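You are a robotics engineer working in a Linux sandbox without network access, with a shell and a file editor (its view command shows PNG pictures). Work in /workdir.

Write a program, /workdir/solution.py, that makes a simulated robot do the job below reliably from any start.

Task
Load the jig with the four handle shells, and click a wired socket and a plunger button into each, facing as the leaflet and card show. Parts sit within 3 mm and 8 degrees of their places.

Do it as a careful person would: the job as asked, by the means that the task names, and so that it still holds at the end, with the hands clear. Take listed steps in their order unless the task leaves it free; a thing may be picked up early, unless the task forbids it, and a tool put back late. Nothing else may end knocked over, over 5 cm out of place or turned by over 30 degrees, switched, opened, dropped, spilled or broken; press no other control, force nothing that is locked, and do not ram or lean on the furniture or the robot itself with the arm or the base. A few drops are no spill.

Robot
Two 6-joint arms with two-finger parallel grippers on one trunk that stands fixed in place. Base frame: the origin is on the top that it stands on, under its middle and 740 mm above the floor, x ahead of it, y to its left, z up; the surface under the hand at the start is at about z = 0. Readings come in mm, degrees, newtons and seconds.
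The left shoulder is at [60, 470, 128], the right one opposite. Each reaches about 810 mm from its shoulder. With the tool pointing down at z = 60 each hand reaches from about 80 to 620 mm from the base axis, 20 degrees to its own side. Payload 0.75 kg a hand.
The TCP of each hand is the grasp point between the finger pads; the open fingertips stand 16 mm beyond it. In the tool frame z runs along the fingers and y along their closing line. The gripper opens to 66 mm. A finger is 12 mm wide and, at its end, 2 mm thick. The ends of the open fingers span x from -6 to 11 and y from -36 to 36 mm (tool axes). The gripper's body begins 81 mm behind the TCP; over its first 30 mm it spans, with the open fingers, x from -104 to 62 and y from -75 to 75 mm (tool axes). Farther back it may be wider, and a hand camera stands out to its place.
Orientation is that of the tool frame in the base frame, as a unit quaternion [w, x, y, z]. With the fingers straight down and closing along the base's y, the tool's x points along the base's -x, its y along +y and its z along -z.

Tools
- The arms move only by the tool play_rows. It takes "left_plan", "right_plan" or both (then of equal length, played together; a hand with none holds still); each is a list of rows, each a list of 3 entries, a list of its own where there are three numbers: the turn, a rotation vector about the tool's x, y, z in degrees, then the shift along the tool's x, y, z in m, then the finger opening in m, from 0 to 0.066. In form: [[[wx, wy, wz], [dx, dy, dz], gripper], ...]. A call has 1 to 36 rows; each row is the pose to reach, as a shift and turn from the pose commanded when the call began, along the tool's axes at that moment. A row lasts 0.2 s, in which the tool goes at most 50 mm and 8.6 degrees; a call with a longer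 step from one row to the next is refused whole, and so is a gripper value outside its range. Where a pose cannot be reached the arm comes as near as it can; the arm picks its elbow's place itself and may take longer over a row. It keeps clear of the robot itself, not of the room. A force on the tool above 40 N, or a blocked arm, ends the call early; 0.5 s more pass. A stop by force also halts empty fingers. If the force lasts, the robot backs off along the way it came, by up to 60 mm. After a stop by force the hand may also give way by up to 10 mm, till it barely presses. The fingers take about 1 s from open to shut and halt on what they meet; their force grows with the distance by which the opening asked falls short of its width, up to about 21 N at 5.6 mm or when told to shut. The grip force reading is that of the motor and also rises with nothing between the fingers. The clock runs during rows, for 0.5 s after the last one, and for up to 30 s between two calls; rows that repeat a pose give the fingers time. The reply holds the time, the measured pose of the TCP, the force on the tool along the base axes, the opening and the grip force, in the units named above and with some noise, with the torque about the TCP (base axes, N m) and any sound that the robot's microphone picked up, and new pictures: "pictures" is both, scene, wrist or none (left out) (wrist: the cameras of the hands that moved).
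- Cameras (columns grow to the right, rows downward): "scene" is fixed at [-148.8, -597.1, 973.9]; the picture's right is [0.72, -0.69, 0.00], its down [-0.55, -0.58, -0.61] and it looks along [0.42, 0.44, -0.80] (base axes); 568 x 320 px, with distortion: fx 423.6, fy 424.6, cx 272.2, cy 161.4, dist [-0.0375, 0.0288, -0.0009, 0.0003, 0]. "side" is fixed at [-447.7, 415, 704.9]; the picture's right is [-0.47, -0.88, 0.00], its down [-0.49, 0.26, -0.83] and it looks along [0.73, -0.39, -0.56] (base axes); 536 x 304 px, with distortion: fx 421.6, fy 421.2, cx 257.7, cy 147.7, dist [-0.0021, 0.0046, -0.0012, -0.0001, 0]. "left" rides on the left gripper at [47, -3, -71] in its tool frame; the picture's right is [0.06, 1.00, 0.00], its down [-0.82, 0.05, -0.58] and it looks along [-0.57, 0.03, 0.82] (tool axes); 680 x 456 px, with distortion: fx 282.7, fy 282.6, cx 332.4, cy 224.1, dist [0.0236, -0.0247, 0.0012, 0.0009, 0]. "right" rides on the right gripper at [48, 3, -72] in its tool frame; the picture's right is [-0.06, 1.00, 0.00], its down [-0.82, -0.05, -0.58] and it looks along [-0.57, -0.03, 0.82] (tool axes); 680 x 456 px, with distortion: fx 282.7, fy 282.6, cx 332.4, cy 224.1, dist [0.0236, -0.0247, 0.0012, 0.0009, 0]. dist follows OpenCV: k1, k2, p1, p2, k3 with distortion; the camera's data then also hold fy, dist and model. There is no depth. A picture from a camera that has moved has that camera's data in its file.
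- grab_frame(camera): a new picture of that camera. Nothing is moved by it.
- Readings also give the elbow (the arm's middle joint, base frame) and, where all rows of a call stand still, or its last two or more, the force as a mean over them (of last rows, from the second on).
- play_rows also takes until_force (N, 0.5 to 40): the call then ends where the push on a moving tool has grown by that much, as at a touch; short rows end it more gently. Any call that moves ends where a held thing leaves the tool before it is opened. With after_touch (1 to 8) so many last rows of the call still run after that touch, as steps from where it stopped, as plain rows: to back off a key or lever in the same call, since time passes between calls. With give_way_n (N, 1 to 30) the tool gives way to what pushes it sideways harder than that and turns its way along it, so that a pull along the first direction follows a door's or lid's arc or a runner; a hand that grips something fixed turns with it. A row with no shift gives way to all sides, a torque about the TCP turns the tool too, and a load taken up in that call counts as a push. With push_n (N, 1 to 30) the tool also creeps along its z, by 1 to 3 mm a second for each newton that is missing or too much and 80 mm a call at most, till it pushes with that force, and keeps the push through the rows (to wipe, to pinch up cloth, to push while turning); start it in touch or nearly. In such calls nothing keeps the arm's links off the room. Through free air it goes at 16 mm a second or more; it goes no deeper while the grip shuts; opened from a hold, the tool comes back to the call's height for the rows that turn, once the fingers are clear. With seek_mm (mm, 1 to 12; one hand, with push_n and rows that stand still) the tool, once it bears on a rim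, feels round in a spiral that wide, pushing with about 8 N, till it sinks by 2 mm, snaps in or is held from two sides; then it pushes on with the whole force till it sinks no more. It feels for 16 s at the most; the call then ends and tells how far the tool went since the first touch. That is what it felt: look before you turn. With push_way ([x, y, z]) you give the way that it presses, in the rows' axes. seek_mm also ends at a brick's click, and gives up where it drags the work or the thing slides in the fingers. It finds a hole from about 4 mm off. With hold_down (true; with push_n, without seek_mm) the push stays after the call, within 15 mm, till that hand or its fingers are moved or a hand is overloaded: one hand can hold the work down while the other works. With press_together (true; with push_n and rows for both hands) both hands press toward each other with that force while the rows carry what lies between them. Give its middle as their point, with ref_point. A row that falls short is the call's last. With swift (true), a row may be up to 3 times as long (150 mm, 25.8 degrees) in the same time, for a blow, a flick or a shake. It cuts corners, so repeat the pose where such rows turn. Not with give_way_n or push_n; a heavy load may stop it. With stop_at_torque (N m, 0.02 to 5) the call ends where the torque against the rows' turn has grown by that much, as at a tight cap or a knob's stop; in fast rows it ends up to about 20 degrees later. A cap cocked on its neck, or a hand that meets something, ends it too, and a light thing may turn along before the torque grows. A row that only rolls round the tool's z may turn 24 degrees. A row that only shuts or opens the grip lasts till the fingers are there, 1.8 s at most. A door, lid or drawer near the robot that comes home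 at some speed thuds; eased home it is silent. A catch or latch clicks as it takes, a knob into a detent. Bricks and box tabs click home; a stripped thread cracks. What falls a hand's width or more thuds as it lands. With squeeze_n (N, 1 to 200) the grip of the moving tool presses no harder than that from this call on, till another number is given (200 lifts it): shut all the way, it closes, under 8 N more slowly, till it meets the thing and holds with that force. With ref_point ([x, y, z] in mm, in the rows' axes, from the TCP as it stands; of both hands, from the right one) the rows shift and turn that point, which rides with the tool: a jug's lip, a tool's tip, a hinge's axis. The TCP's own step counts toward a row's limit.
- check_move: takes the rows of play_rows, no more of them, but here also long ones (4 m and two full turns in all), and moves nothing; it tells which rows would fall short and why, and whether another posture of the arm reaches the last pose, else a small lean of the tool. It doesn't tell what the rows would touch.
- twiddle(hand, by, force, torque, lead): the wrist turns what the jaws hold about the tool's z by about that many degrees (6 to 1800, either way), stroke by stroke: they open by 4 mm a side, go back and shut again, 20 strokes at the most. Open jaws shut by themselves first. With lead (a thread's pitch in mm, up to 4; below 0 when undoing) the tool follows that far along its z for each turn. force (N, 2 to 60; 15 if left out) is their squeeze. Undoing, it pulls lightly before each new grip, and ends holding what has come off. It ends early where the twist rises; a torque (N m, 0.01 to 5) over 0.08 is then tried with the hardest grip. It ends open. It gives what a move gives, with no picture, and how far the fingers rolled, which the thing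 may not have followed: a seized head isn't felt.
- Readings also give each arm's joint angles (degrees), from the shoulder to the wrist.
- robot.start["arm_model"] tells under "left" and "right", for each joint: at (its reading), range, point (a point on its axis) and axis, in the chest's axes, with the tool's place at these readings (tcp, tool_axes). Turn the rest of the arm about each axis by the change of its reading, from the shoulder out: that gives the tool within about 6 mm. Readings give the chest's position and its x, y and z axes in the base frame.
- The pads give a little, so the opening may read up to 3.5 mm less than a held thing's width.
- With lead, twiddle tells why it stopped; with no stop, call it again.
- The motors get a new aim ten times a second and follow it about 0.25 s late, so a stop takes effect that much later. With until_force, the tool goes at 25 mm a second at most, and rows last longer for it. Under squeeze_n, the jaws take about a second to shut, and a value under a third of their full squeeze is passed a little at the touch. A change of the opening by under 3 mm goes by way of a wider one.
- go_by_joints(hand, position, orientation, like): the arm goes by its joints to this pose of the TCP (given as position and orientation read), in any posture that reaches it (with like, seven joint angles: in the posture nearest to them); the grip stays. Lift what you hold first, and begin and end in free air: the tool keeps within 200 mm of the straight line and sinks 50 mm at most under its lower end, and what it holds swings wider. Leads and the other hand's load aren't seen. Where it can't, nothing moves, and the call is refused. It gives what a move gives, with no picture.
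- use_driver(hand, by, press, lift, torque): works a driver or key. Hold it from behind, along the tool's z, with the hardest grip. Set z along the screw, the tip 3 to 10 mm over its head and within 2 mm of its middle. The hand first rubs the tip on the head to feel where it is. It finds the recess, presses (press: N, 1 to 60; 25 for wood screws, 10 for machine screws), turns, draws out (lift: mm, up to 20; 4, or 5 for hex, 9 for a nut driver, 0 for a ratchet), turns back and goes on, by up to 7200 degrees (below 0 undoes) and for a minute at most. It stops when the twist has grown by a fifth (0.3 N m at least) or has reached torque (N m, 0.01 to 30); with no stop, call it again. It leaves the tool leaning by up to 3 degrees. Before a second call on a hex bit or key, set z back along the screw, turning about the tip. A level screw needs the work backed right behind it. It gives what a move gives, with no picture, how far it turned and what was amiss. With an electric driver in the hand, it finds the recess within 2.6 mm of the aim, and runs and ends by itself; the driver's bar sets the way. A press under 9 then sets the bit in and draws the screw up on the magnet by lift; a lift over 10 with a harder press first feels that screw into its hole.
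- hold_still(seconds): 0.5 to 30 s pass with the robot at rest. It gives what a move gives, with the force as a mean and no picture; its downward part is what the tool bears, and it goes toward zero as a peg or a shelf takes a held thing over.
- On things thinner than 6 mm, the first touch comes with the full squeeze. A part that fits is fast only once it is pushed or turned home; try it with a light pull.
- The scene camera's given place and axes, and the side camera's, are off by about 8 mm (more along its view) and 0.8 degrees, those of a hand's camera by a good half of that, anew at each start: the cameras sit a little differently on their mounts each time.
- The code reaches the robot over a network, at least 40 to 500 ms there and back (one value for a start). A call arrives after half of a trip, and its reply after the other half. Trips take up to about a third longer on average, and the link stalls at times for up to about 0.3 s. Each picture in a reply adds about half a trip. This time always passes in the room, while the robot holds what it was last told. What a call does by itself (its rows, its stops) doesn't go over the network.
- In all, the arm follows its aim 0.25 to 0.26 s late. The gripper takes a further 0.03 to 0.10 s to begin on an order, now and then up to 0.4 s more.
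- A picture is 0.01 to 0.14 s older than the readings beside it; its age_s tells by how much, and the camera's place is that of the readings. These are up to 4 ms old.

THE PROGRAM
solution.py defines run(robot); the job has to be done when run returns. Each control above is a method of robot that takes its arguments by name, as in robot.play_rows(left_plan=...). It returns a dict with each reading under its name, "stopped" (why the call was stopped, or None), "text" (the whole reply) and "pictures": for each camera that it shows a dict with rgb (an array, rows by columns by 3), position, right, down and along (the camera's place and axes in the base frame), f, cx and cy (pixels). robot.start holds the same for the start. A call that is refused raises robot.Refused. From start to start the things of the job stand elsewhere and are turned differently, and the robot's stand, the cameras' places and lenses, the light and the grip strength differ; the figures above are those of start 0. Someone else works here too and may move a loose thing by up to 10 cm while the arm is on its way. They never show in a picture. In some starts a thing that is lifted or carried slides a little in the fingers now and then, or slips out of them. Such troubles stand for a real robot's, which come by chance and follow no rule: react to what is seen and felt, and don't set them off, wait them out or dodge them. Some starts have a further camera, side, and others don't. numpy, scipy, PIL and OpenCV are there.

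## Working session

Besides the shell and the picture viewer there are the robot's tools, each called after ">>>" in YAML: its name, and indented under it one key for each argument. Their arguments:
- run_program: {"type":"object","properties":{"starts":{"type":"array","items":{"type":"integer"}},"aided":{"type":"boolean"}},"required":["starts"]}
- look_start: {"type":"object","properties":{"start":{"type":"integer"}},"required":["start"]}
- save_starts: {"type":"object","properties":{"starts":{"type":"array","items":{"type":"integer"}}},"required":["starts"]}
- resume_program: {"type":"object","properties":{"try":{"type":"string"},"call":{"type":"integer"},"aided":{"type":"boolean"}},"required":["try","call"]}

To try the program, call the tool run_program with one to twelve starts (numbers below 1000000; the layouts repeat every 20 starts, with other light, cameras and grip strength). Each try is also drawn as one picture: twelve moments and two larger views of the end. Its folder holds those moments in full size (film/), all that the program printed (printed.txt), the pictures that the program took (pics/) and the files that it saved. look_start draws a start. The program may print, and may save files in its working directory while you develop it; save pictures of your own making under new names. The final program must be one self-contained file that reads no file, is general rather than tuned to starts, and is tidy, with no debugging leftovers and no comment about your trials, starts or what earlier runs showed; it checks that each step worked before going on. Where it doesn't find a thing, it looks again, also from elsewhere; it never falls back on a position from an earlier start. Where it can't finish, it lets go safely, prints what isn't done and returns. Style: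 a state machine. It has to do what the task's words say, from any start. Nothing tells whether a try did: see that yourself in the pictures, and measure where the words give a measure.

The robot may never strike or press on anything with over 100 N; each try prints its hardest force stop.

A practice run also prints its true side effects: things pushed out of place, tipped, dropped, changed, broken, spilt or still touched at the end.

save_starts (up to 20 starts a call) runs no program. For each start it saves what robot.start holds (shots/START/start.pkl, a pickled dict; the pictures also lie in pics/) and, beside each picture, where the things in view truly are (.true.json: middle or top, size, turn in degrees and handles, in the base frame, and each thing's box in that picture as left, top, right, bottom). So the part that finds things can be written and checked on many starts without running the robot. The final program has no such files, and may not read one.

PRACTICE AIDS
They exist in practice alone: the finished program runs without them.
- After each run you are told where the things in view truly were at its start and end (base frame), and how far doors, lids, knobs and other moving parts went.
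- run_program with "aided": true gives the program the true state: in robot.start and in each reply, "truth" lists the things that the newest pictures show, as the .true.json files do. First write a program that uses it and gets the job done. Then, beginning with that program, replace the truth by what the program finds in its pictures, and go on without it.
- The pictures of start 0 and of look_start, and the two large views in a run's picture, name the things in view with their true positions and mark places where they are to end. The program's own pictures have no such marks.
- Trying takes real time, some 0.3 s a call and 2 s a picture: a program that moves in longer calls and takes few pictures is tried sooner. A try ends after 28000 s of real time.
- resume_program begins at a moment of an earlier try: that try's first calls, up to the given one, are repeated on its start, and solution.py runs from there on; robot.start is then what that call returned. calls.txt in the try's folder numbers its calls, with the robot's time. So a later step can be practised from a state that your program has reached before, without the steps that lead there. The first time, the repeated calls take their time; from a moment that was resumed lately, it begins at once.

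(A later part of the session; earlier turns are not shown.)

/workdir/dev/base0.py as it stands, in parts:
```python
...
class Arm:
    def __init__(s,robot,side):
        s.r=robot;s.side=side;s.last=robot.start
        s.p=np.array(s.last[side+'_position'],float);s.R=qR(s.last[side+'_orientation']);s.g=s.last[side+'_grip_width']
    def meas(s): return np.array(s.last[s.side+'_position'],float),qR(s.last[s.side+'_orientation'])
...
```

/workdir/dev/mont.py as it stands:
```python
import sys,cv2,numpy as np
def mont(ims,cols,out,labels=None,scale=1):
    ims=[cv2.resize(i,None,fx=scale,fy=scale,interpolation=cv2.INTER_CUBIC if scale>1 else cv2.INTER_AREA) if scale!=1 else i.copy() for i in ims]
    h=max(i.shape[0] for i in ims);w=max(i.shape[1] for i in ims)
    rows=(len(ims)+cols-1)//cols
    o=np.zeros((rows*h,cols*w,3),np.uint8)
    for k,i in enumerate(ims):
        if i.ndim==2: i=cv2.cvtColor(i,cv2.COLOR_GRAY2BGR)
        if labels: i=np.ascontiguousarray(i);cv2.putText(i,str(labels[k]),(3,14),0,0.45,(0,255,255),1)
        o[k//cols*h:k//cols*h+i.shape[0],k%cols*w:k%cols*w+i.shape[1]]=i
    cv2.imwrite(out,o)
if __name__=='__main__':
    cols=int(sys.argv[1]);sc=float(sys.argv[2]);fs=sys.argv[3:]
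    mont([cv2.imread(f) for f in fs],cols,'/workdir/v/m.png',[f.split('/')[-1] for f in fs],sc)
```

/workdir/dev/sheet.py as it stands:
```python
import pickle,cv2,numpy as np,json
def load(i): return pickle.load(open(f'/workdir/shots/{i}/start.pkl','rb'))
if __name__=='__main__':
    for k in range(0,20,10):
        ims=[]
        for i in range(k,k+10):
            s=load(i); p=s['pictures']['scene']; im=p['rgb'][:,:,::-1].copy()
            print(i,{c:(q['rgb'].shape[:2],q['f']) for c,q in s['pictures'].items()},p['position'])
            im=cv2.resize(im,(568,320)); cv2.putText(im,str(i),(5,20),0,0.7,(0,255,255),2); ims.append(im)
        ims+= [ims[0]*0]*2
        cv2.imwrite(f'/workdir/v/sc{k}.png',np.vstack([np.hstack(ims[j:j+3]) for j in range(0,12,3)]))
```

View /workdir/v/m1.png

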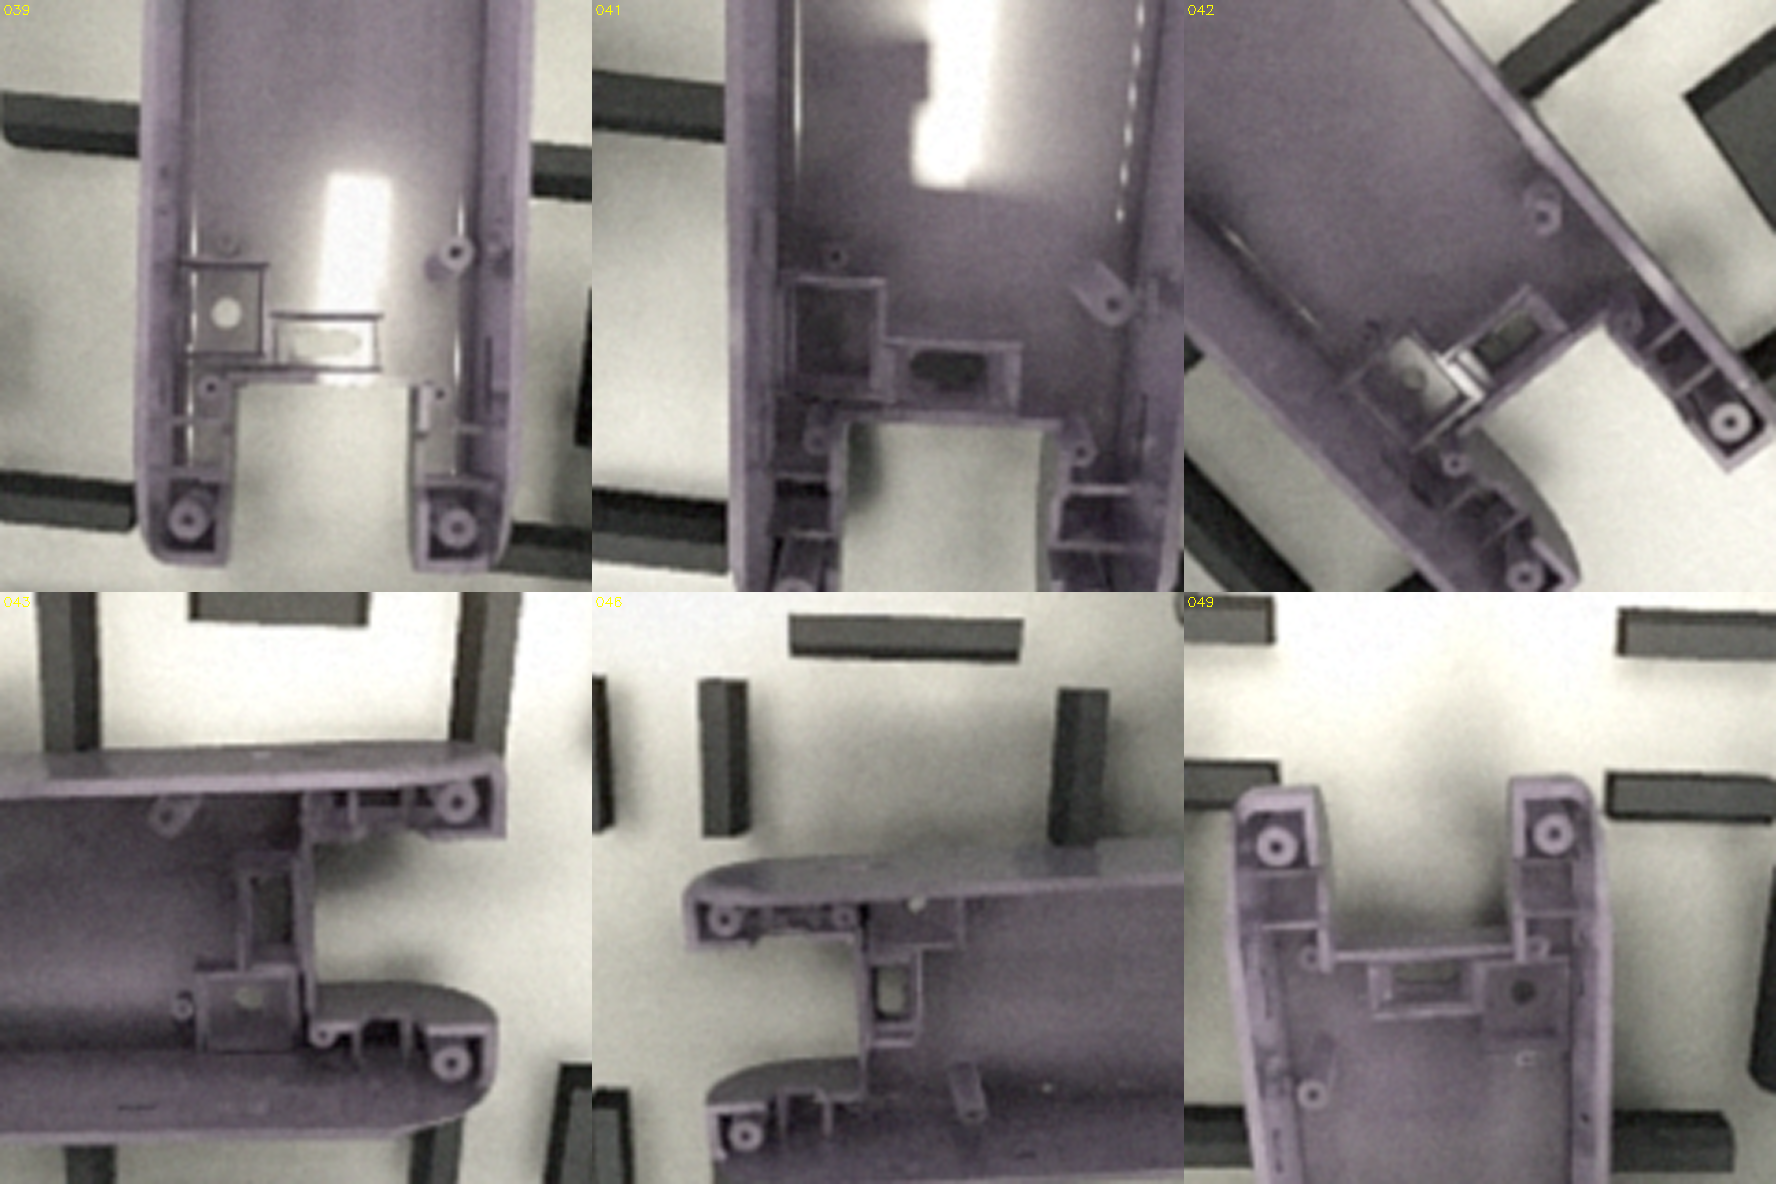

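View /workdir/v/m2.png

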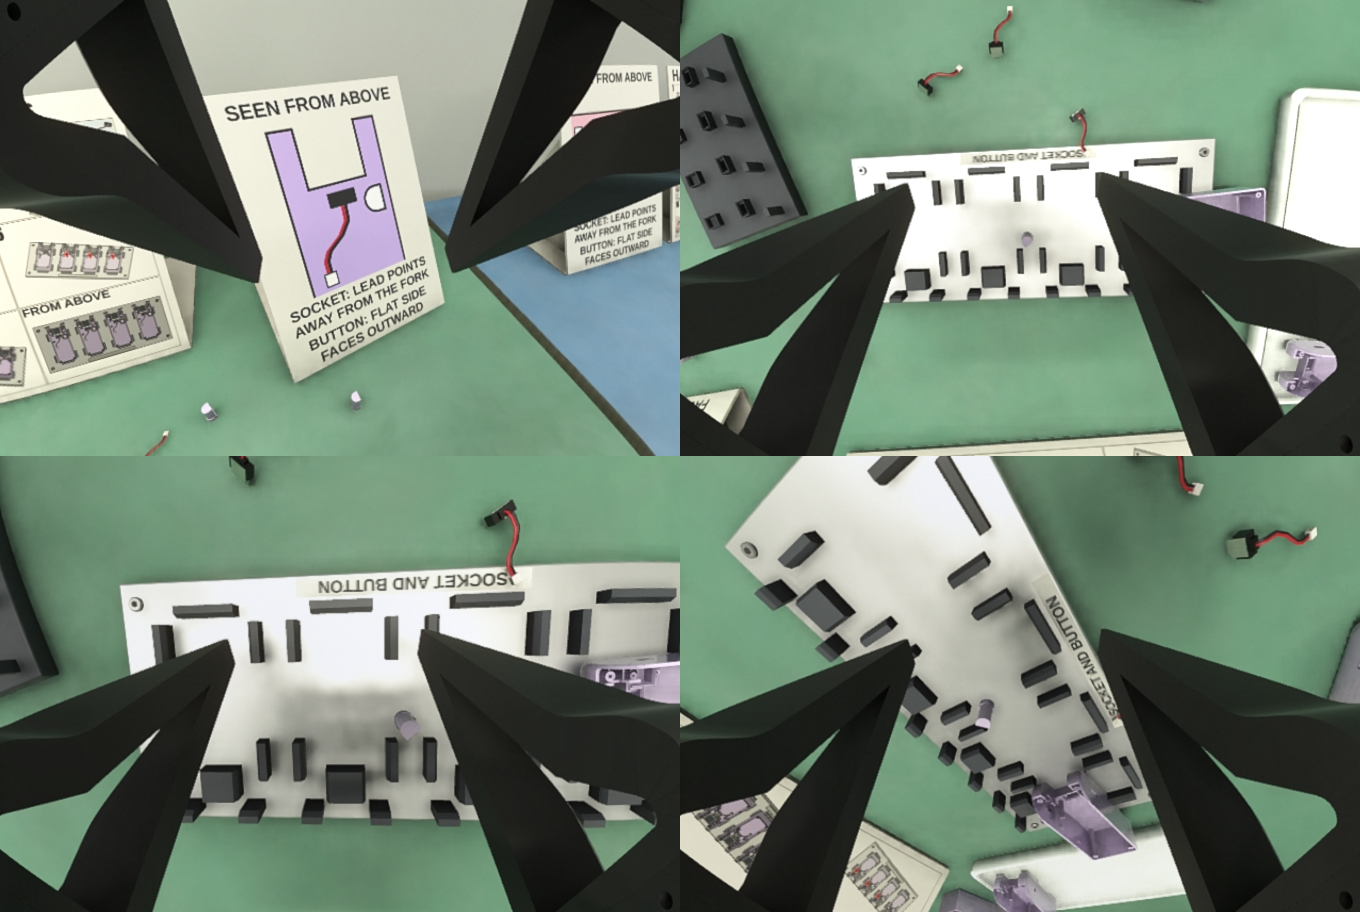

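```bash
cd /workdir; cat > dev/geo.py <<'E'
import numpy as np,cv2,pickle,json,sys
from scipy.spatial.transform import Rotation as Rot
sys.path.insert(0,'/workdir/dev')
from mont import mont
np.set_printoptions(suppress=True,precision=2,linewidth=170)
def rv(v): return Rot.from_rotvec(np.radians(v)).as_matrix()
def T(p=(0,0,0),R=None):
    M=np.eye(4);M[:3,3]=p
    if R is not None: M[:3,:3]=R
    return M
inv=np.linalg.inv
def ap(M,P): return np.asarray(P)@M[:3,:3].T+M[:3,3]
class Cam:
    def __init__(s,d,rgb=None):
        s.rgb=d['rgb'] if rgb is None else rgb
        R=Rot.from_matrix(np.array([d['right'],d['down'],d['along']]).T).as_matrix()
        s.T=T(d['position'],R);s.K=np.array([[d['f'],0,d['cx']],[0,d['fy'],d['cy']],[0,0,1.]]);s.d=np.array(d['dist'],float)
    def pc(s,P):
        x=P[...,0]/P[...,2];y=P[...,1]/P[...,2];r=np.minimum(x*x+y*y,2.6);k1,k2,p1,p2,k3=s.d;f=1+k1*r+k2*r*r
        return np.stack([(x*f+2*p1*x*y+p2*(r+2*x*x))*s.K[0,0]+s.K[0,2],(y*f+p1*(r+2*y*y)+2*p2*x*y)*s.K[1,1]+s.K[1,2]],-1)
    def proj(s,P): return s.pc(ap(inv(s.T),P))
    def ray(s,uv):
        u=cv2.undistortPointsIter(np.array(uv,float).reshape(-1,1,2),s.K,s.d,None,None,(3,30,1e-6)).reshape(-1,2)
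        d=np.c_[u,np.ones(len(u))]@s.T[:3,:3].T
        return d/np.linalg.norm(d,axis=1)[:,None]
    def hit(s,uv,z):
        d=s.ray(uv);return s.T[:3,3]+d*((z-s.T[2,3])/d[:,2])[:,None]
    def rect(s,x0,x1,y0,y1,z,k):
        Y,X=np.meshgrid(np.arange(y1,y0,-1/k),np.arange(x1,x0,-1/k))
        uv=s.proj(np.stack([X,Y,X*0+z],-1)).astype(np.float32)
        return cv2.remap(s.rgb,uv[...,0],uv[...,1],cv2.INTER_CUBIC)[:,:,::-1].copy()
def pic(run,name):
    import glob
    f=glob.glob(f'/workdir/runs/{run}*/pics/{name}*.png')[0]
    return Cam(json.load(open(f[:-3]+'json')),cv2.imread(f)[:,:,::-1].copy())
def grid(im,x1,y1,k,step=10):
    im=im.copy()
    for x in np.arange(np.floor(x1/step)*step,x1-im.shape[0]/k,-step):
        r=int(round((x1-x)*k));cv2.line(im,(0,r),(8,r),(0,0,255));cv2.putText(im,'%g'%x,(9,r+4),0,.35,(0,0,255))
        for y in np.arange(np.floor(y1/step)*step,y1-im.shape[1]/k,-step):
            cv2.circle(im,(int(round((y1-y)*k)),r),1,(0,0,255),-1)
    for y in np.arange(np.floor(y1/step)*step,y1-im.shape[1]/k,-step):
        c=int(round((y1-y)*k));cv2.putText(im,'%g'%y,(c-10,10),0,.35,(0,0,255))
    return im
E
python3 - <<'E'
import sys;sys.path.insert(0,'dev');from geo import *
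c=pic('004','033')
im=c.rect(220,410,-200,130,10,4)
cv2.imwrite('v/m.png',grid(im,410,130,4))
E
```

```text
(no output)
```

View /workdir/v/m.png

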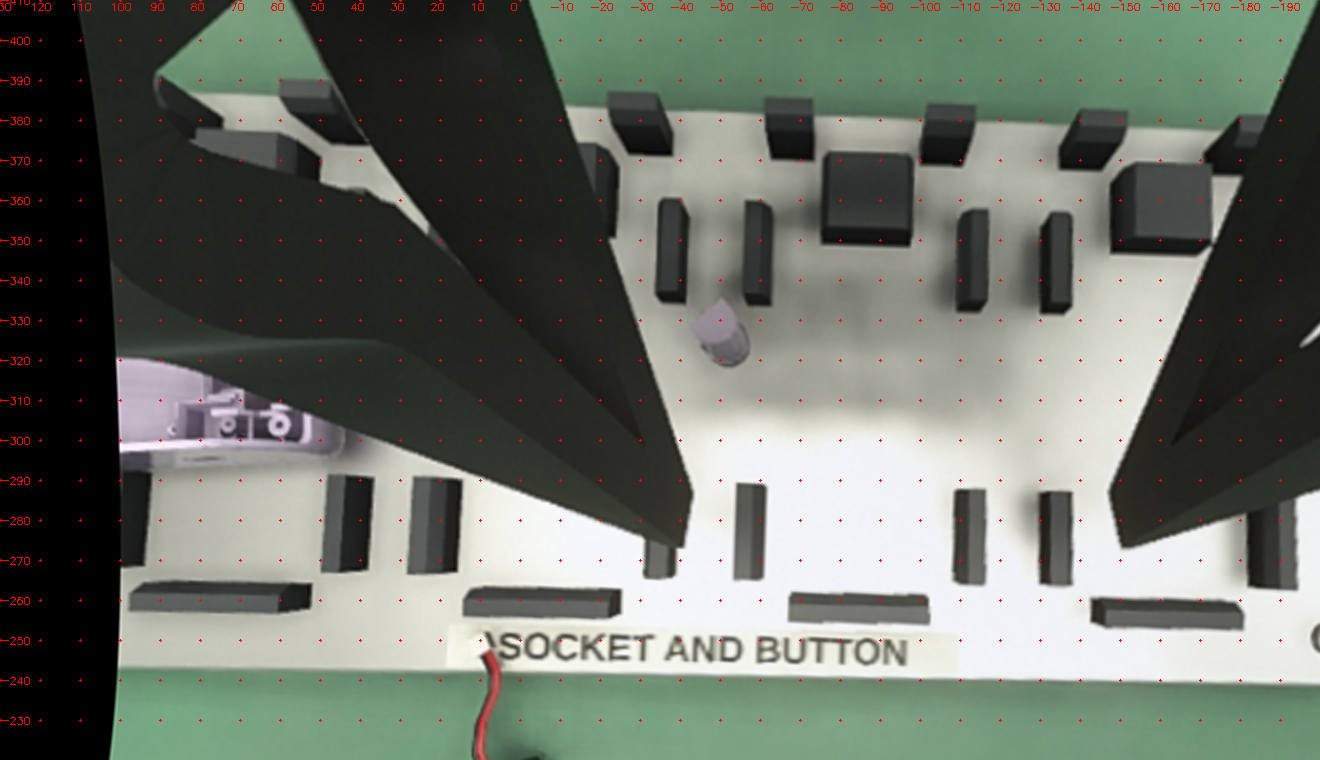

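```bash
cd /workdir; cat > dev/fit.py <<'E'
from geo import *
from scipy.spatial import ConvexHull
from scipy.optimize import least_squares
def box(x0,x1,y0,y1,z0,z1): return np.array([[x,y,z] for x in (x0,x1) for y in (y0,y1) for z in (z0,z1)],float)
class Model:
    def __init__(s,solids,mats=None):
        s.V=np.vstack(solids);s.mats=mats;E=[];N=[];S=[];s.planes=[];o=0;s.faces=[]
        for k,v in enumerate(solids):
            h=ConvexHull(v);eq=h.equations
            u=[]
            for e in eq:
                if not any(np.abs(e-w).max()<1e-5 for w in u): u.append(e)
            u=np.array(u);s.planes.append(u)
            for e in u:
                idx=np.nonzero(np.abs(v@e[:3]+e[3])<1e-4)[0];c=v[idx]-v[idx].mean(0);a=c[0]/np.linalg.norm(c[0]);b=np.cross(e[:3],a)
                s.faces.append((k,e,idx[np.argsort(np.arctan2(c@b,c@a))]+o))
            for i,(tri,nb) in enumerate(zip(h.simplices,h.neighbors)):
                for m,j in enumerate(nb):
                    if j>i and np.abs(eq[i]-eq[j]).max()>1e-5:
                        E.append(np.delete(tri,m)+o);N.append([eq[i,:3],eq[j,:3]]);S.append(k)
            o+=len(v)
        s.E=np.array(E);s.N=np.array(N);s.S=np.array(S)
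        n=max(len(p) for p in s.planes);s.PL=np.array([np.vstack([p]+[p[:1]]*(n-len(p))) for p in s.planes])
    def hits(s,eye,D):
        den=np.einsum('nd,skd->nsk',D,s.PL[...,:3]);num=-(s.PL[...,:3]@eye+s.PL[...,3])
        with np.errstate(divide='ignore',invalid='ignore'): t=num/den
        ti=np.where(den<0,t,-1e9).max(2);to=np.where(den>0,t,1e9).min(2)
        return np.where((ti<to)&(to>0),ti,np.inf)
    def samples(s,cam,M,step=4,crease=None,side=1.5):
        """M: object in camera. returns dict"""
        eye=inv(M)[:3,3];A=s.V[s.E[:,0]];B=s.V[s.E[:,1]]
        f=np.einsum('ekd,ed->ek',s.N,eye-A)>0
        sil=f[:,0]!=f[:,1];ok=sil.copy()
        if crease is not None: ok|=f.all(1)&((s.N[:,0]*s.N[:,1]).sum(1)<np.cos(np.radians(crease)))
        ok&=(ap(M,A)[:,2]>10)&(ap(M,B)[:,2]>10)
        e=np.nonzero(ok)[0];L=np.linalg.norm(cam.pc(ap(M,A[e]))-cam.pc(ap(M,B[e])),axis=1)
        n=np.clip((L/step).round().astype(int),1,80);t=np.concatenate([(np.arange(k)+.5)/k for k in n]);w=np.repeat(L/n/step,n);e=np.repeat(e,n)
        P=A[e]+(B[e]-A[e])*t[:,None];uv=cam.pc(ap(M,P));H,W=cam.rgb.shape[:2]
        k=(uv[:,0]>6)&(uv[:,0]<W-7)&(uv[:,1]>6)&(uv[:,1]<H-7);e,t,P,uv,w=e[k],t[k],P[k],uv[k],w[k]
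        D=P-eye;dist=np.linalg.norm(D,axis=1);D/=dist[:,None]
        k=s.hits(eye,D).min(1)>dist-0.05;e,t,P,uv,D,dist,w=e[k],t[k],P[k],uv[k],D[k],dist[k],w[k]
        o=np.cross(B[e]-A[e],D);o/=np.linalg.norm(o,axis=1)[:,None]+1e-9;o*=np.sign((o*s.N[e].sum(1)).sum(1)+1e-9)[:,None]
        tg=cam.pc(ap(M,P+(B[e]-A[e])*.001))-uv;nr=np.c_[-tg[:,1],tg[:,0]];nr/=np.linalg.norm(nr,axis=1)[:,None]+1e-12
        nr*=np.sign(((cam.pc(ap(M,P+o*.01))-uv)*nr).sum(1))[:,None]
        h=s.hits(eye,D+o*side/283);out=np.where(np.isfinite(h.min(1)),h.argmin(1),-1)
        return dict(e=e,t=t,P=P,uv=uv,n=nr,sil=sil[e],solid=s.S[e],out=out,w=w,outd=h.min(1)-dist)
def sub(d,k): return {a:b[k] for a,b in d.items()}
def prof(img,uv,n,r,ds=.5):
    s=np.arange(-r,r+1e-6,ds);g=(uv[:,None]+n[:,None]*s[None,:,None]).astype(np.float32)
    return s,cv2.remap(img,g[...,0],g[...,1],cv2.INTER_LINEAR,borderMode=cv2.BORDER_REPLICATE)
def search(img,uv,n,r,sign=1):
    s,p=prof(img,uv,n,r+1.5);g=p[:,3:]-p[:,:-3];s=(s[3:]+s[:-3])/2
    g=np.linalg.norm(g,axis=2) if g.ndim==3 else (g*sign if np.any(sign) else np.abs(g))
    i=(g*np.exp(-.5*(s/r)**2))[:,1:-1].argmax(1)+1;a=np.arange(len(g));l,c,h=g[a,i-1],g[a,i],g[a,i+1]
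    d=np.clip((l-h)/(2*np.minimum(l-2*c+h,-1e-6)),-1,1)
    return s[i]+d*.5,np.where((c>=l)&(c>=h),c,0)
def delta(x): return T(x[:3],rv(x[3:]))
def draw(cam,uvs,c=None,r=None,k=2,gam=1):
    im=cam.rgb[:,:,::-1];x0=y0=0
    if c is not None:
        x0,y0=int(c[0]-r),int(c[1]-r);im=cv2.warpAffine(im,np.float32([[1,0,-x0],[0,1,-y0]]),(2*r,2*r))
    im=cv2.resize((255*(im/255.)**gam).astype(np.uint8),None,fx=k,fy=k,interpolation=cv2.INTER_CUBIC)
    for uv,col in zip(uvs,[(0,255,255),(0,0,255),(255,255,0)]):
        for u in uv: cv2.circle(im,tuple((((u-[x0,y0]+.5)*k-.5)*8).round().astype(int).tolist()),4,col,-1,cv2.LINE_AA,3)
    return im
def fingermask(cam):
    g=cv2.GaussianBlur(cam.rgb.max(2),(0,0),1)<62
    g=cv2.morphologyEx(g.astype(np.uint8),cv2.MORPH_OPEN,np.ones((9,9)));n,l=cv2.connectedComponents(g)
    m=np.isin(l,[v for v in (l[330,20],l[330,660],l[300,20],l[300,660]) if v]);return cv2.dilate(m.astype(np.uint8),np.ones((9,9)))>0
def posefit(cam,M,P,tgt,n,w=None,fs=.5):
    w=1 if w is None else w
    f=lambda x:((cam.pc(ap(M@delta(x),P))-tgt)*n).sum(1)*w
    r=least_squares(f,np.zeros(6),loss='cauchy',f_scale=fs,max_nfev=15);return M@delta(r.x),r.fun
E
cat > dev/jigcal.py <<'E'
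from fit import *
p0=dict(pitch=75,px0=-70,px1=70,py=160,rx0=-56,rx1=-51,ry=16,rh=10,rc=1.5,rcz=3,a0=-45,a1=-23,b0=22,b1=44,s0=24,s1=30,sh=10,sc=1.5,scz=3,q0=38,q1=57,qy=11,qh=14,t0=58,t1=64,ty0=14,ty1=24,th=18,tc=1.5,tcz=3)
def cham(x0,x1,y0,y1,h,ax,sg,c,cz):
    b=box(x0,x1,y0,y1,0,h);top=(b[:,2]>0)&(b[:,ax]==(b[:,ax].max() if sg>0 else b[:,ax].min()))
    lo=b[top].copy();lo[:,2]-=cz;b[top,ax]-=sg*c;return np.vstack([b,lo])
def solids(p):
    g=type('o',(),p);S=[box(g.px0,g.px1,-g.py,g.py,-10,0)]
    for k in (-1.5,-.5,.5,1.5):
        L=[cham(g.rx0,g.rx1,-g.ry,g.ry,g.rh,0,1,g.rc,g.rcz),box(g.q0,g.q1,-g.qy,g.qy,0,g.qh)]
        for m in (1,-1):
            L+=[v*[1,m,1] for v in (cham(g.a0,g.a1,g.s0,g.s1,g.sh,1,-1,g.sc,g.scz),cham(g.b0,g.b1,g.s0,g.s1,g.sh,1,-1,g.sc,g.scz),cham(g.t0,g.t1,g.ty0,g.ty1,g.th,0,-1,g.tc,g.tcz))]
        S+=[v+[0,k*g.pitch,0] for v in L]
    return S
if __name__=='__main__':
    names=[('004',n) for n in '031 033 034 035 039 041 042 043 046 048 049'.split()]+[('003',n) for n in '032 033 034 036'.split()]
    cams=[pic(*n) for n in names];J=T([311,-46,10],rv([0,0,-1]));Ms=[inv(c.T)@J for c in cams];p=dict(p0);keys=list(p)
    G=[cv2.GaussianBlur(c.rgb.astype(np.float32).mean(2),(0,0),.6) for c in cams]
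    FM=[fingermask(c)|(cv2.dilate((cv2.GaussianBlur(c.rgb[...,2].astype(np.float32)-c.rgb[...,1],(0,0),1.5)>6).astype(np.uint8),np.ones((7,7)))>0) for c in cams]
    def corr(m,i,r):
        d=m.samples(cams[i],Ms[i],5);u=d['uv'].round().astype(int)
        k=~FM[i][u[:,1],u[:,0]]&np.where(d['solid']==0,(d['out']<0)&(d['P'][:,2]>-.01),d['out']<=0);d=sub(d,k)
        o,s=search(G[i],d['uv'],d['n'],r,np.where(d['solid']==0,-1,1)[:,None]);d['tgt']=d['uv']+d['n']*o[:,None];return sub(d,s>12)
    m=Model(solids(p))
    for i,c in enumerate(cams):
        d=m.samples(c,Ms[i],5);u=d['uv'].round().astype(int);d=sub(d,~FM[i][u[:,1],u[:,0]]&(d['solid']>0)&(d['out']<=0));g=cv2.GaussianBlur(G[i],(0,0),2);best=[]
        for dx in range(-24,25,2):
            for dy in range(-24,25,2):
                s,q=prof(g,d['uv']+[dx,dy],d['n'],2,4);best.append(((q[:,1]-q[:,0]).mean(),dx,dy))
        _,dx,dy=max(best);Ms[i]=T(R=rv(np.degrees([-dy/283,dx/283,0])))@Ms[i]
        for r in (8,6,4):
            d=corr(m,i,r);Ms[i],_=posefit(c,Ms[i],d['P'],d['tgt'],d['n'],fs=r/4)
    from scipy.sparse import lil_matrix
    for r in (5,4,3,2,2,2):
        m=Model(solids(p));D=[corr(m,i,r) for i in range(len(cams))]
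        def f(x):
            q=dict(zip(keys,x));V=np.vstack(solids(q));R=[]
            for i,d in enumerate(D):
                A=V[m.E[d['e'],0]];B=V[m.E[d['e'],1]];P=A+(B-A)*d['t'][:,None]
                R.append(((cams[i].pc(ap(Ms[i]@delta(x[len(keys)+6*i:][:6]),P))-d['tgt'])*d['n']).sum(1)+x[-1]*np.where(d['solid']==0,-.5,1))
            return np.r_[np.concatenate(R),(q['pitch']-75)*30,(q['px0']+q['px1'])*30,[(q[k]-p0[k])*.2 for k in keys]]
        x=np.r_[[p[k] for k in keys],np.zeros(6*len(cams)),0]
        for it in range(4):
            r0=f(x);Jm=np.array([(f(x+np.eye(len(x))[k]*1e-3)-r0)/1e-3 for k in range(len(x))]).T;w=1/(1+(r0/(r/5))**2);w[-len(keys)-2:]=1
            x=x-np.linalg.solve(Jm.T@(Jm*w[:,None])+1e-6*np.eye(len(x)),Jm.T@(w*r0))
        p=dict(zip(keys,x));Ms=[M@delta(x[len(keys)+6*i:][:6]) for i,M in enumerate(Ms)]
        for k in ('rc','rcz','sc','scz','tc','tcz'): p[k]=max(p[k],.2)
        print(r,np.median(np.abs(r0)),x[-1])
    print({k:round(float(v),2) for k,v in p.items()})
    for n,c,M in zip(names,cams,Ms):
        W=c.T@M;E=c.T@inv(J@inv(M))  ;print(n,W[:3,3],np.degrees(Rot.from_matrix(W[:3,:3]).as_rotvec()),'campos err',c.T[:3,3]-(J@inv(M))[:3,3])
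    pickle.dump((p,names,Ms),open('/workdir/dev/jig.pkl','wb'))
    m=Model(solids(p));mont([draw(cams[i],[m.samples(cams[i],Ms[i],2,20)['uv']],c,110,4,.7) for i,c in ((2,(340,300)),(7,(340,130)))],2,'/workdir/v/m.png')
E
cd dev; time python3 jigcal.py
```

```text
5 0.11136996841845648 -0.19312493406731474
4 0.10246045666558107 -0.1844330240547118
3 0.10089832852006167 -0.18713923066203816
2 0.09468798157458 -0.19683239453380488
2 0.09236266335883454 -0.1924368283282302
2 0.09347356965770502 -0.1949297413022003
{'pitch': 75.0, 'px0': -71.69, 'px1': 71.69, 'py': 159.52, 'rx0': -57.4, 'rx1': -51.13, 'ry': 16.65, 'rh': 9.42, 'rc': 1.46, 'rcz': 3.09, 'a0': -47.88, 'a1': -25.02, 'b0': 20.88, 'b1': 43.79, 's0': 23.52, 's1': 29.82, 'sh': 9.4, 'sc': 2.12, 'scz': 2.75, 'q0': 37.54, 'q1': 56.32, 'qy': 11.41, 'qh': 10.38, 't0': 59.52, 't1': 65.8, 'ty0': 13.53, 'ty1': 25.0, 'th': 15.69, 'tc': 2.09, 'tcz': 2.81}
('004', '031') [307.73 -49.47   3.5 ] [ 1.32  3.6  -0.26] campos err [ 13.56 -10.25  -4.29]
('004', '033') [313.8  -48.06   8.35] [ 1.45  3.41 -1.24] campos err [12.26 -6.13 -0.68]
('004', '034') [317.8  -53.48   3.61] [ 0.69  3.59 -1.99] campos err [14.53 -7.11  0.51]
('004', '035') [316.79 -46.18   3.01] [ 0.34  3.22 -1.84] campos err [13.24 -0.01 -3.07]
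('004', '039') [319.05 -45.51   7.88] [ 0.91 -2.94  1.5 ] campos err [-4.72 -2.21 -0.76]
('004', '041') [318.02 -45.95   6.39] [ 0.94 -2.16  1.27] campos err [-3.7  -2.48 -1.65]
('004', '042') [320.87 -47.79   6.77] [ 0.48 -1.88  1.38] campos err [-1.08 -2.01 -1.25]
('004', '043') [320.22 -50.65   6.36] [ 0.42 -1.22  1.26] campos err [ 1.71 -4.07 -1.97]
('004', '046') [315.33 -45.78   1.75] [ 1.98 -1.51  1.26] campos err [-4.45 -7.77 -6.03]
('004', '048') [314.02 -48.77   1.78] [ 2.08 -1.03  1.26] campos err [-2.62 -9.63 -6.24]
('004', '049') [314.95 -50.98   2.85] [ 1.54 -0.57  1.11] campos err [ 0.17 -9.06 -5.51]
('003', '032') [313.31 -45.77  -1.63] [ 2.7  -1.38  1.  ] campos err [-6.69 -8.58 -5.7 ]
('003', '033') [317.36 -47.83   3.04] [ 1.05 -1.26  1.07] campos err [-4.17 -4.2  -3.11]
('003', '034') [320.54 -46.66   6.98] [ 0.86 -2.77  1.32] campos err [-4.16 -3.18 -1.08]
('003', '036') [318.85 -45.72   8.12] [ 0.8  -2.77  1.53] campos err [-4.18 -1.87 -0.53]
real	0m9.563s
user	0m11.587s
sys	0m0.202s
```

View /workdir/v/m.png

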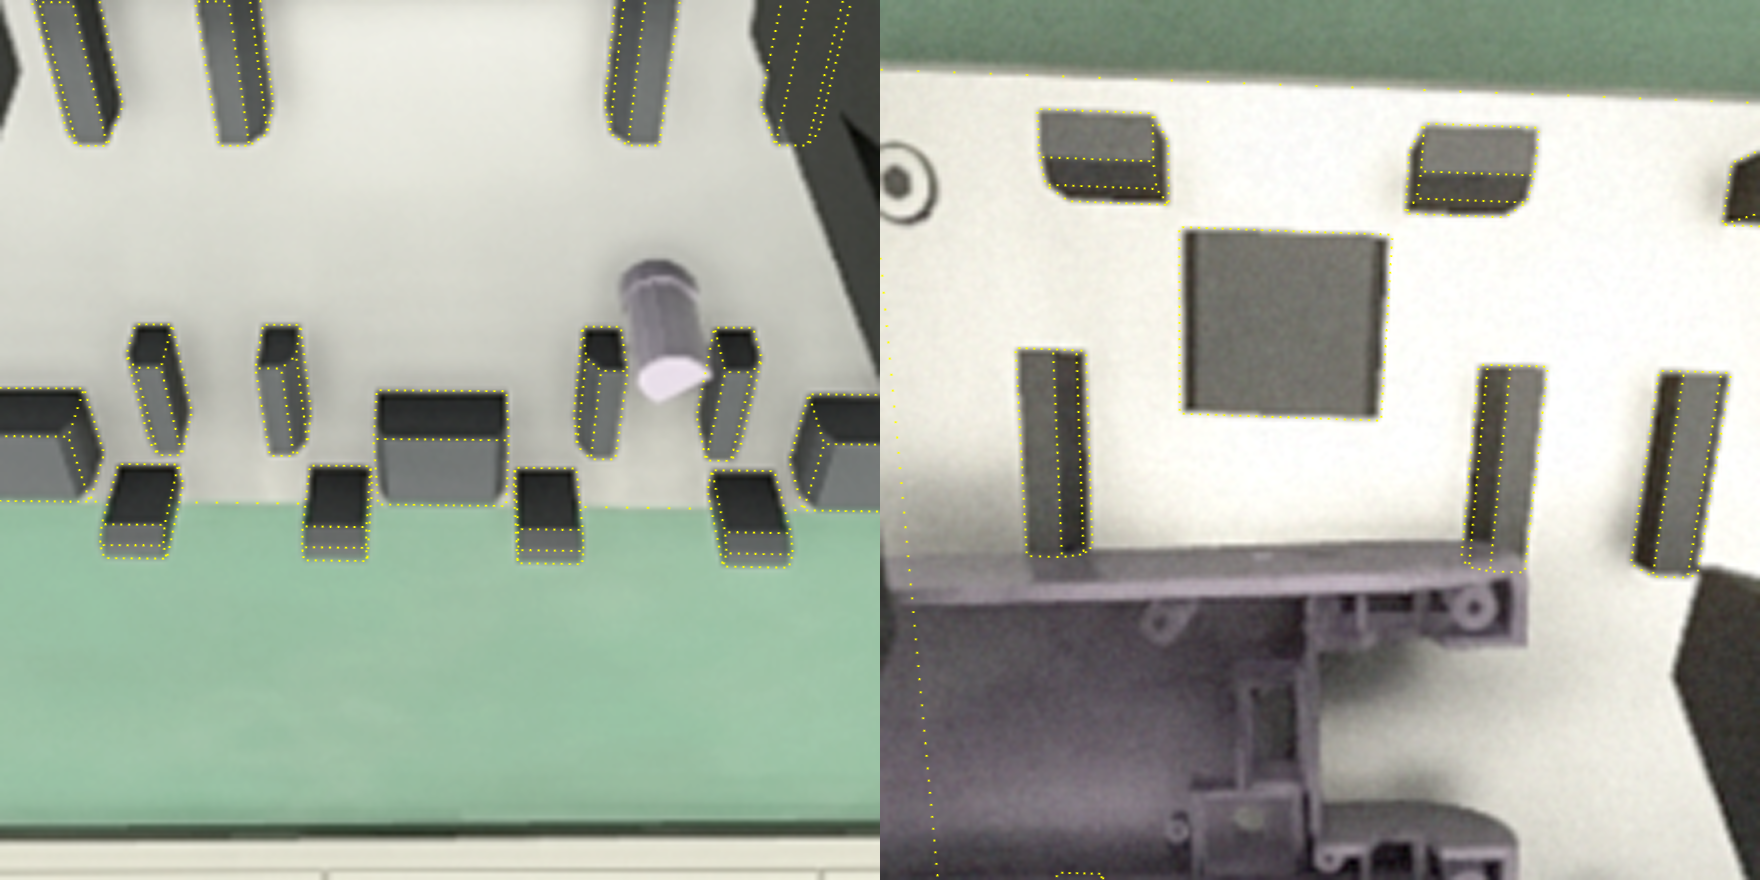

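```bash
cd /workdir/dev; python3 - <<'E'
import re
s=open('jigcal.py').read()
s=s.replace("p0=dict(pitch=75,px0=-70,px1=70,py=160,rx0=-56,rx1=-51,ry=16,rh=10,rc=1.5,rcz=3,a0=-45,a1=-23,b0=22,b1=44,s0=24,s1=30,sh=10,sc=1.5,scz=3,q0=38,q1=57,qy=11,qh=14,t0=58,t1=64,ty0=14,ty1=24,th=18,tc=1.5,tcz=3)",
"p0=dict(pitch=72,px0=-69,px1=69,py=153,rx0=-55,rx1=-49,ry=16,rh=9,rc=2,rcz=3,a0=-46,a1=-24,b0=20,b1=42,s0=22.6,s1=28.6,sh=9,sc=2,scz=3,q0=36,q1=54,qy=11,qh=11,t0=57,t1=63,ty0=13,ty1=24,th=15,tc=2,tcz=3,qc=2,qcz=3)")
s=s.replace("q['pitch']-75","q['pitch']-72").replace("box(g.q0,g.q1,-g.qy,g.qy,0,g.qh)","np.vstack([box(g.q0,g.q1,-g.qy,g.qy,0,g.qh-g.qcz),box(g.q0,g.q1,-g.qy+g.qc,g.qy-g.qc,0,g.qh)[1::2]])")
s=s.replace("d=m.samples(cams[i],Ms[i],5);u","d=m.samples(cams[i],Ms[i],5);u").replace("J=T([311,-46,10],rv([0,0,-1]))","J=T([314,-46,10],rv([0,0,-1]))")
open('jigcal.py','w').write(s)
E
python3 jigcal.py | tail -17; python3 - <<'E'
from fit import *
p,names,Ms=pickle.load(open('jig.pkl','rb'))
ims=[]
for i in (4,7,9,13):
    c=pic(*names[i]);c.T=inv(Ms[i])
    im=c.rect(-35,30,70,195,28,6);ims.append(grid(im,30,195,6))
mont(ims,2,'/workdir/v/m.png')
E
```

```text
2 0.09133386970630086 -0.18496652568138922
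{'pitch': 72.0, 'px0': -68.82, 'px1': 68.82, 'py': 153.08, 'rx0': -55.08, 'rx1': -49.09, 'ry': 15.99, 'rh': 9.04, 'rc': 2.17, 'rcz': 2.44, 'a0': -45.95, 'a1': -24.01, 'b0': 20.05, 'b1': 42.03, 's0': 22.58, 's1': 28.62, 'sh': 9.0, 'sc': 2.03, 'scz': 2.66, 'q0': 36.05, 'q1': 54.04, 'qy': 11.01, 'qh': 10.06, 't0': 57.15, 't1': 63.16, 'ty0': 12.99, 'ty1': 24.0, 'th': 15.04, 'tc': 2.02, 'tcz': 2.73, 'qc': 2.07, 'qcz': 3.08}
('004', '031') [306.56 -49.84  14.28] [ 1.33  3.58 -0.26] campos err [  8.6  -10.4    6.38]
('004', '033') [312.74 -49.49  14.87] [ 1.45  3.4  -1.24] campos err [ 7.82 -7.38  5.8 ]
('004', '034') [313.25 -54.79   9.07] [ 0.69  3.57 -1.99] campos err [ 6.65 -8.43  5.68]
('004', '035') [313.66 -50.18   9.46] [ 0.34  3.19 -1.84] campos err [ 6.74 -4.    3.2 ]
('004', '039') [318.51 -41.15  14.12] [ 0.91 -2.93  1.5 ] campos err [-7.73  2.26  5.42]
('004', '041') [317.35 -40.08  11.59] [ 0.95 -2.16  1.27] campos err [-6.95  3.48  3.5 ]
('004', '042') [321.59 -41.91  12.69] [ 0.48 -1.9   1.38] campos err [-2.95  3.88  4.6 ]
('004', '043') [321.73 -46.2   12.31] [ 0.42 -1.22  1.26] campos err [0.52 0.36 3.92]
('004', '046') [312.88 -41.59   8.52] [ 1.97 -1.54  1.26] campos err [-9.61 -3.25  0.62]
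('004', '048') [312.46 -45.98   7.88] [ 2.07 -1.03  1.26] campos err [-6.95 -6.54 -0.23]
('004', '049') [314.84 -48.62   8.94] [ 1.55 -0.59  1.1 ] campos err [-2.84 -6.55  0.53]
('003', '032') [312.59 -40.62   5.6 ] [ 2.72 -1.39  1.  ] campos err [-10.07  -3.13   1.33]
('003', '033') [317.06 -39.3    8.17] [ 1.04 -1.26  1.07] campos err [-7.06  4.45  1.83]
('003', '034') [320.09 -40.84  13.42] [ 0.87 -2.77  1.32] campos err [-7.07  2.72  5.3 ]
('003', '036') [318.49 -41.4   14.12] [ 0.81 -2.78  1.53] campos err [-7.09  2.53  5.42]
```

View /workdir/v/m.png

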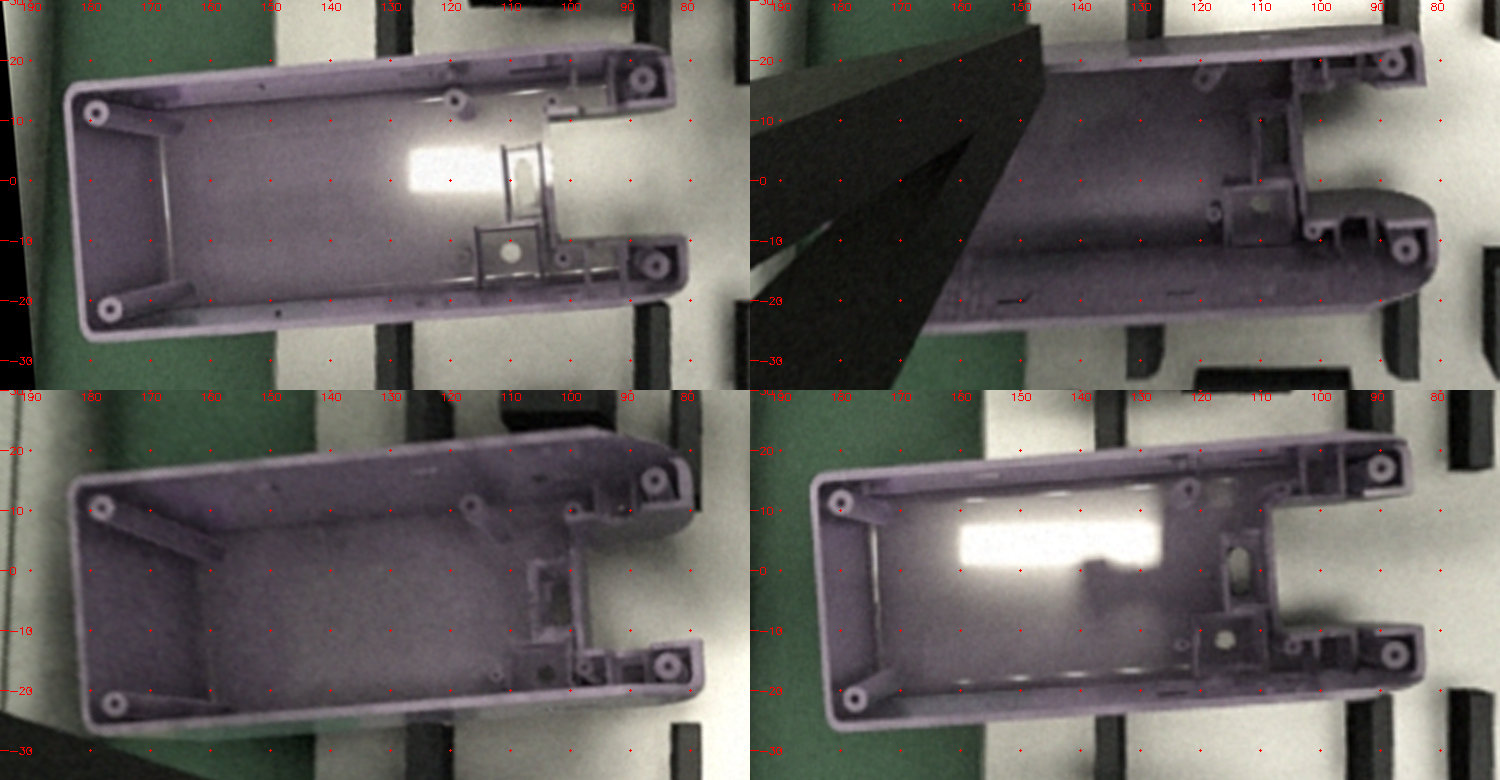

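```bash
cd /workdir/dev; cat > shell0.py <<'E'
from fit import *
p,names,Ms=pickle.load(open('jig.pkl','rb'))
cams=[]
for i in range(4,11):
    c=pic(*names[i]);c.T=inv(Ms[i]);cams.append(c)
def tri(obs):
    A=np.zeros((3,3));b=np.zeros(3)
    for c,uv in obs:
        d=c.ray([uv])[0];Q=np.eye(3)-np.outer(d,d);A+=Q;b+=Q@c.T[:3,3]
    X=np.linalg.solve(A,b);return X
def sweep(ref,P0,r=2.5,zs=np.arange(-3,32,.25)):
    """P0: point on the ray of ref; returns best 3d point by NCC"""
    o=cams[ref].T[:3,3];out=[]
    g=np.stack(np.meshgrid(np.arange(-r,r+.01,.25),np.arange(-r,r+.01,.25),[0]),-1).reshape(-1,3)
    for z in zs:
        P=o+(P0-o)*(z-o[2])/(P0[2]-o[2]);V=[]
        for c in cams:
            uv=c.proj(P+g).astype(np.float32);v=cv2.remap(c.rgb.astype(np.float32).mean(2),uv[None,:,0],uv[None,:,1],cv2.INTER_CUBIC)[0];v-=v.mean();V.append(v/(np.linalg.norm(v)+1e-6))
        n=np.sort([V[ref]@v for v in V])[-5:-1];out.append((n.mean(),*P))
    return np.array(max(out))
if __name__=='__main__':
    for n,(u,v) in dict(bossRL=(96,113),bossRR=(110,309),bossFL=(643,78),bossFR=(657,266),post=(455,100),hole=(511,252),sp=(563,258),sp2=(552,101),sp3=(463,257),rimRL=(70,90),rimRR=(88,337),slot=(525,182),slotc=(505,148),pockc=(478,230),cross=(550,170)).items():
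        print(n,sweep(0,np.array([30-v/6,195-u/6,28])))
E
python3 shell0.py
```

```text
bossRL [  0.72  11.48 180.65  25.25]
bossRR [  0.72 -21.94 178.26  25.25]
bossFL [ 0.94 18.17 86.67 20.75]
bossFR [  0.94 -15.06  84.19  20.75]
post [  0.75  14.64 120.17  18.  ]
hole [  0.36 -12.06 109.85  27.25]
sp [  0.38 -14.2  100.5   14.5 ]
sp2 [  0.75  14.78 102.57  15.5 ]
sp3 [  0.47 -15.55 120.6   -3.  ]
rimRL [  0.51  15.29 184.6   26.  ]
rimRR [  0.68 -26.51 181.4   26.25]
slot [  0.35   0.06 107.58   4.5 ]
slotc [  0.23   6.07 111.19  16.5 ]
pockc [  0.49  -8.35 115.35  27.75]
cross [  0.43   2.19 102.84  12.25]
```

```bash
cd /workdir/dev; python3 - <<'E'
from fit import *
from sheet import load
for h in ('left','right'):
  for i in range(0,20,2):
    c=Cam(load(i)['pictures'][h]);g=cv2.GaussianBlur(c.rgb.max(2),(0,0),.7)<62
    g=cv2.morphologyEx(g.astype(np.uint8),cv2.MORPH_OPEN,np.ones((5,5)));n,l=cv2.connectedComponents(g);o=[]
    for sx,s in ((20,1),(660,-1)):
        ys,xs=np.nonzero(l==l[300,sx]);k=(ys<260)&(abs(xs-335)<200);ys,xs=ys[k],xs[k];j=(s*xs-1.2*ys).argmax();o+=[xs[j],ys[j]]
    print(h,i,np.array(o),c.rgb.reshape(-1,3).mean(0),end=' | ' if i%4==0 else '\n')
mont([load(i)['pictures'][h]['rgb'][:,:,::-1] for i,h in ((1,'left'),(2,'right'),(3,'left'),(5,'right'),(7,'right'),(11,'left'),(14,'right'),(17,'left'),(19,'right'))],3,'/workdir/v/m.png',scale=.8)
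E
```

```text
left 0 [534   0 436 163] [ 96.69 104.23  89.52] | left 2 [222 180 136   0] [105.82 119.38 106.48]
left 4 [217 158 424 171] [129.44 147.56 128.66] | left 6 [227 159 446 171] [113.37 125.43 116.05]
left 8 [239 170 433 184] [107.05 124.82 116.27] | left 10 [233 166 432 178] [110.92 118.49 104.44]
left 12 [210 121 440 166] [87.22 98.18 95.15] | left 14 [247 163 445 174] [ 93.06 101.68  97.47]
left 16 [220 175 419 185] [85.06 95.78 94.73] | left 18 [534   0 437 152] [103.92 108.54 101.16]
right 0 [227 184 422 173] [88.24 96.29 85.21] | right 2 [229 181 429 170] [105.15 119.58 111.07]
right 4 [239 173 448 158] [103.91 111.54 102.24] | right 6 [239 195 423 185] [115.4  137.19 131.89]
right 8 [224 174 413 162] [108.98 119.87 114.29] | right 10 [228 173 430 161] [103.99 107.76  93.77]
right 12 [235 180 447 168] [100.68 112.64 110.25] | right 14 [251 176 136   0] [82.46 96.42 94.71]
right 16 [247 168 136   0] [122.28 131.1  121.15] | right 18 [224 185 421 172] [113.06 123.07 120.17]
```

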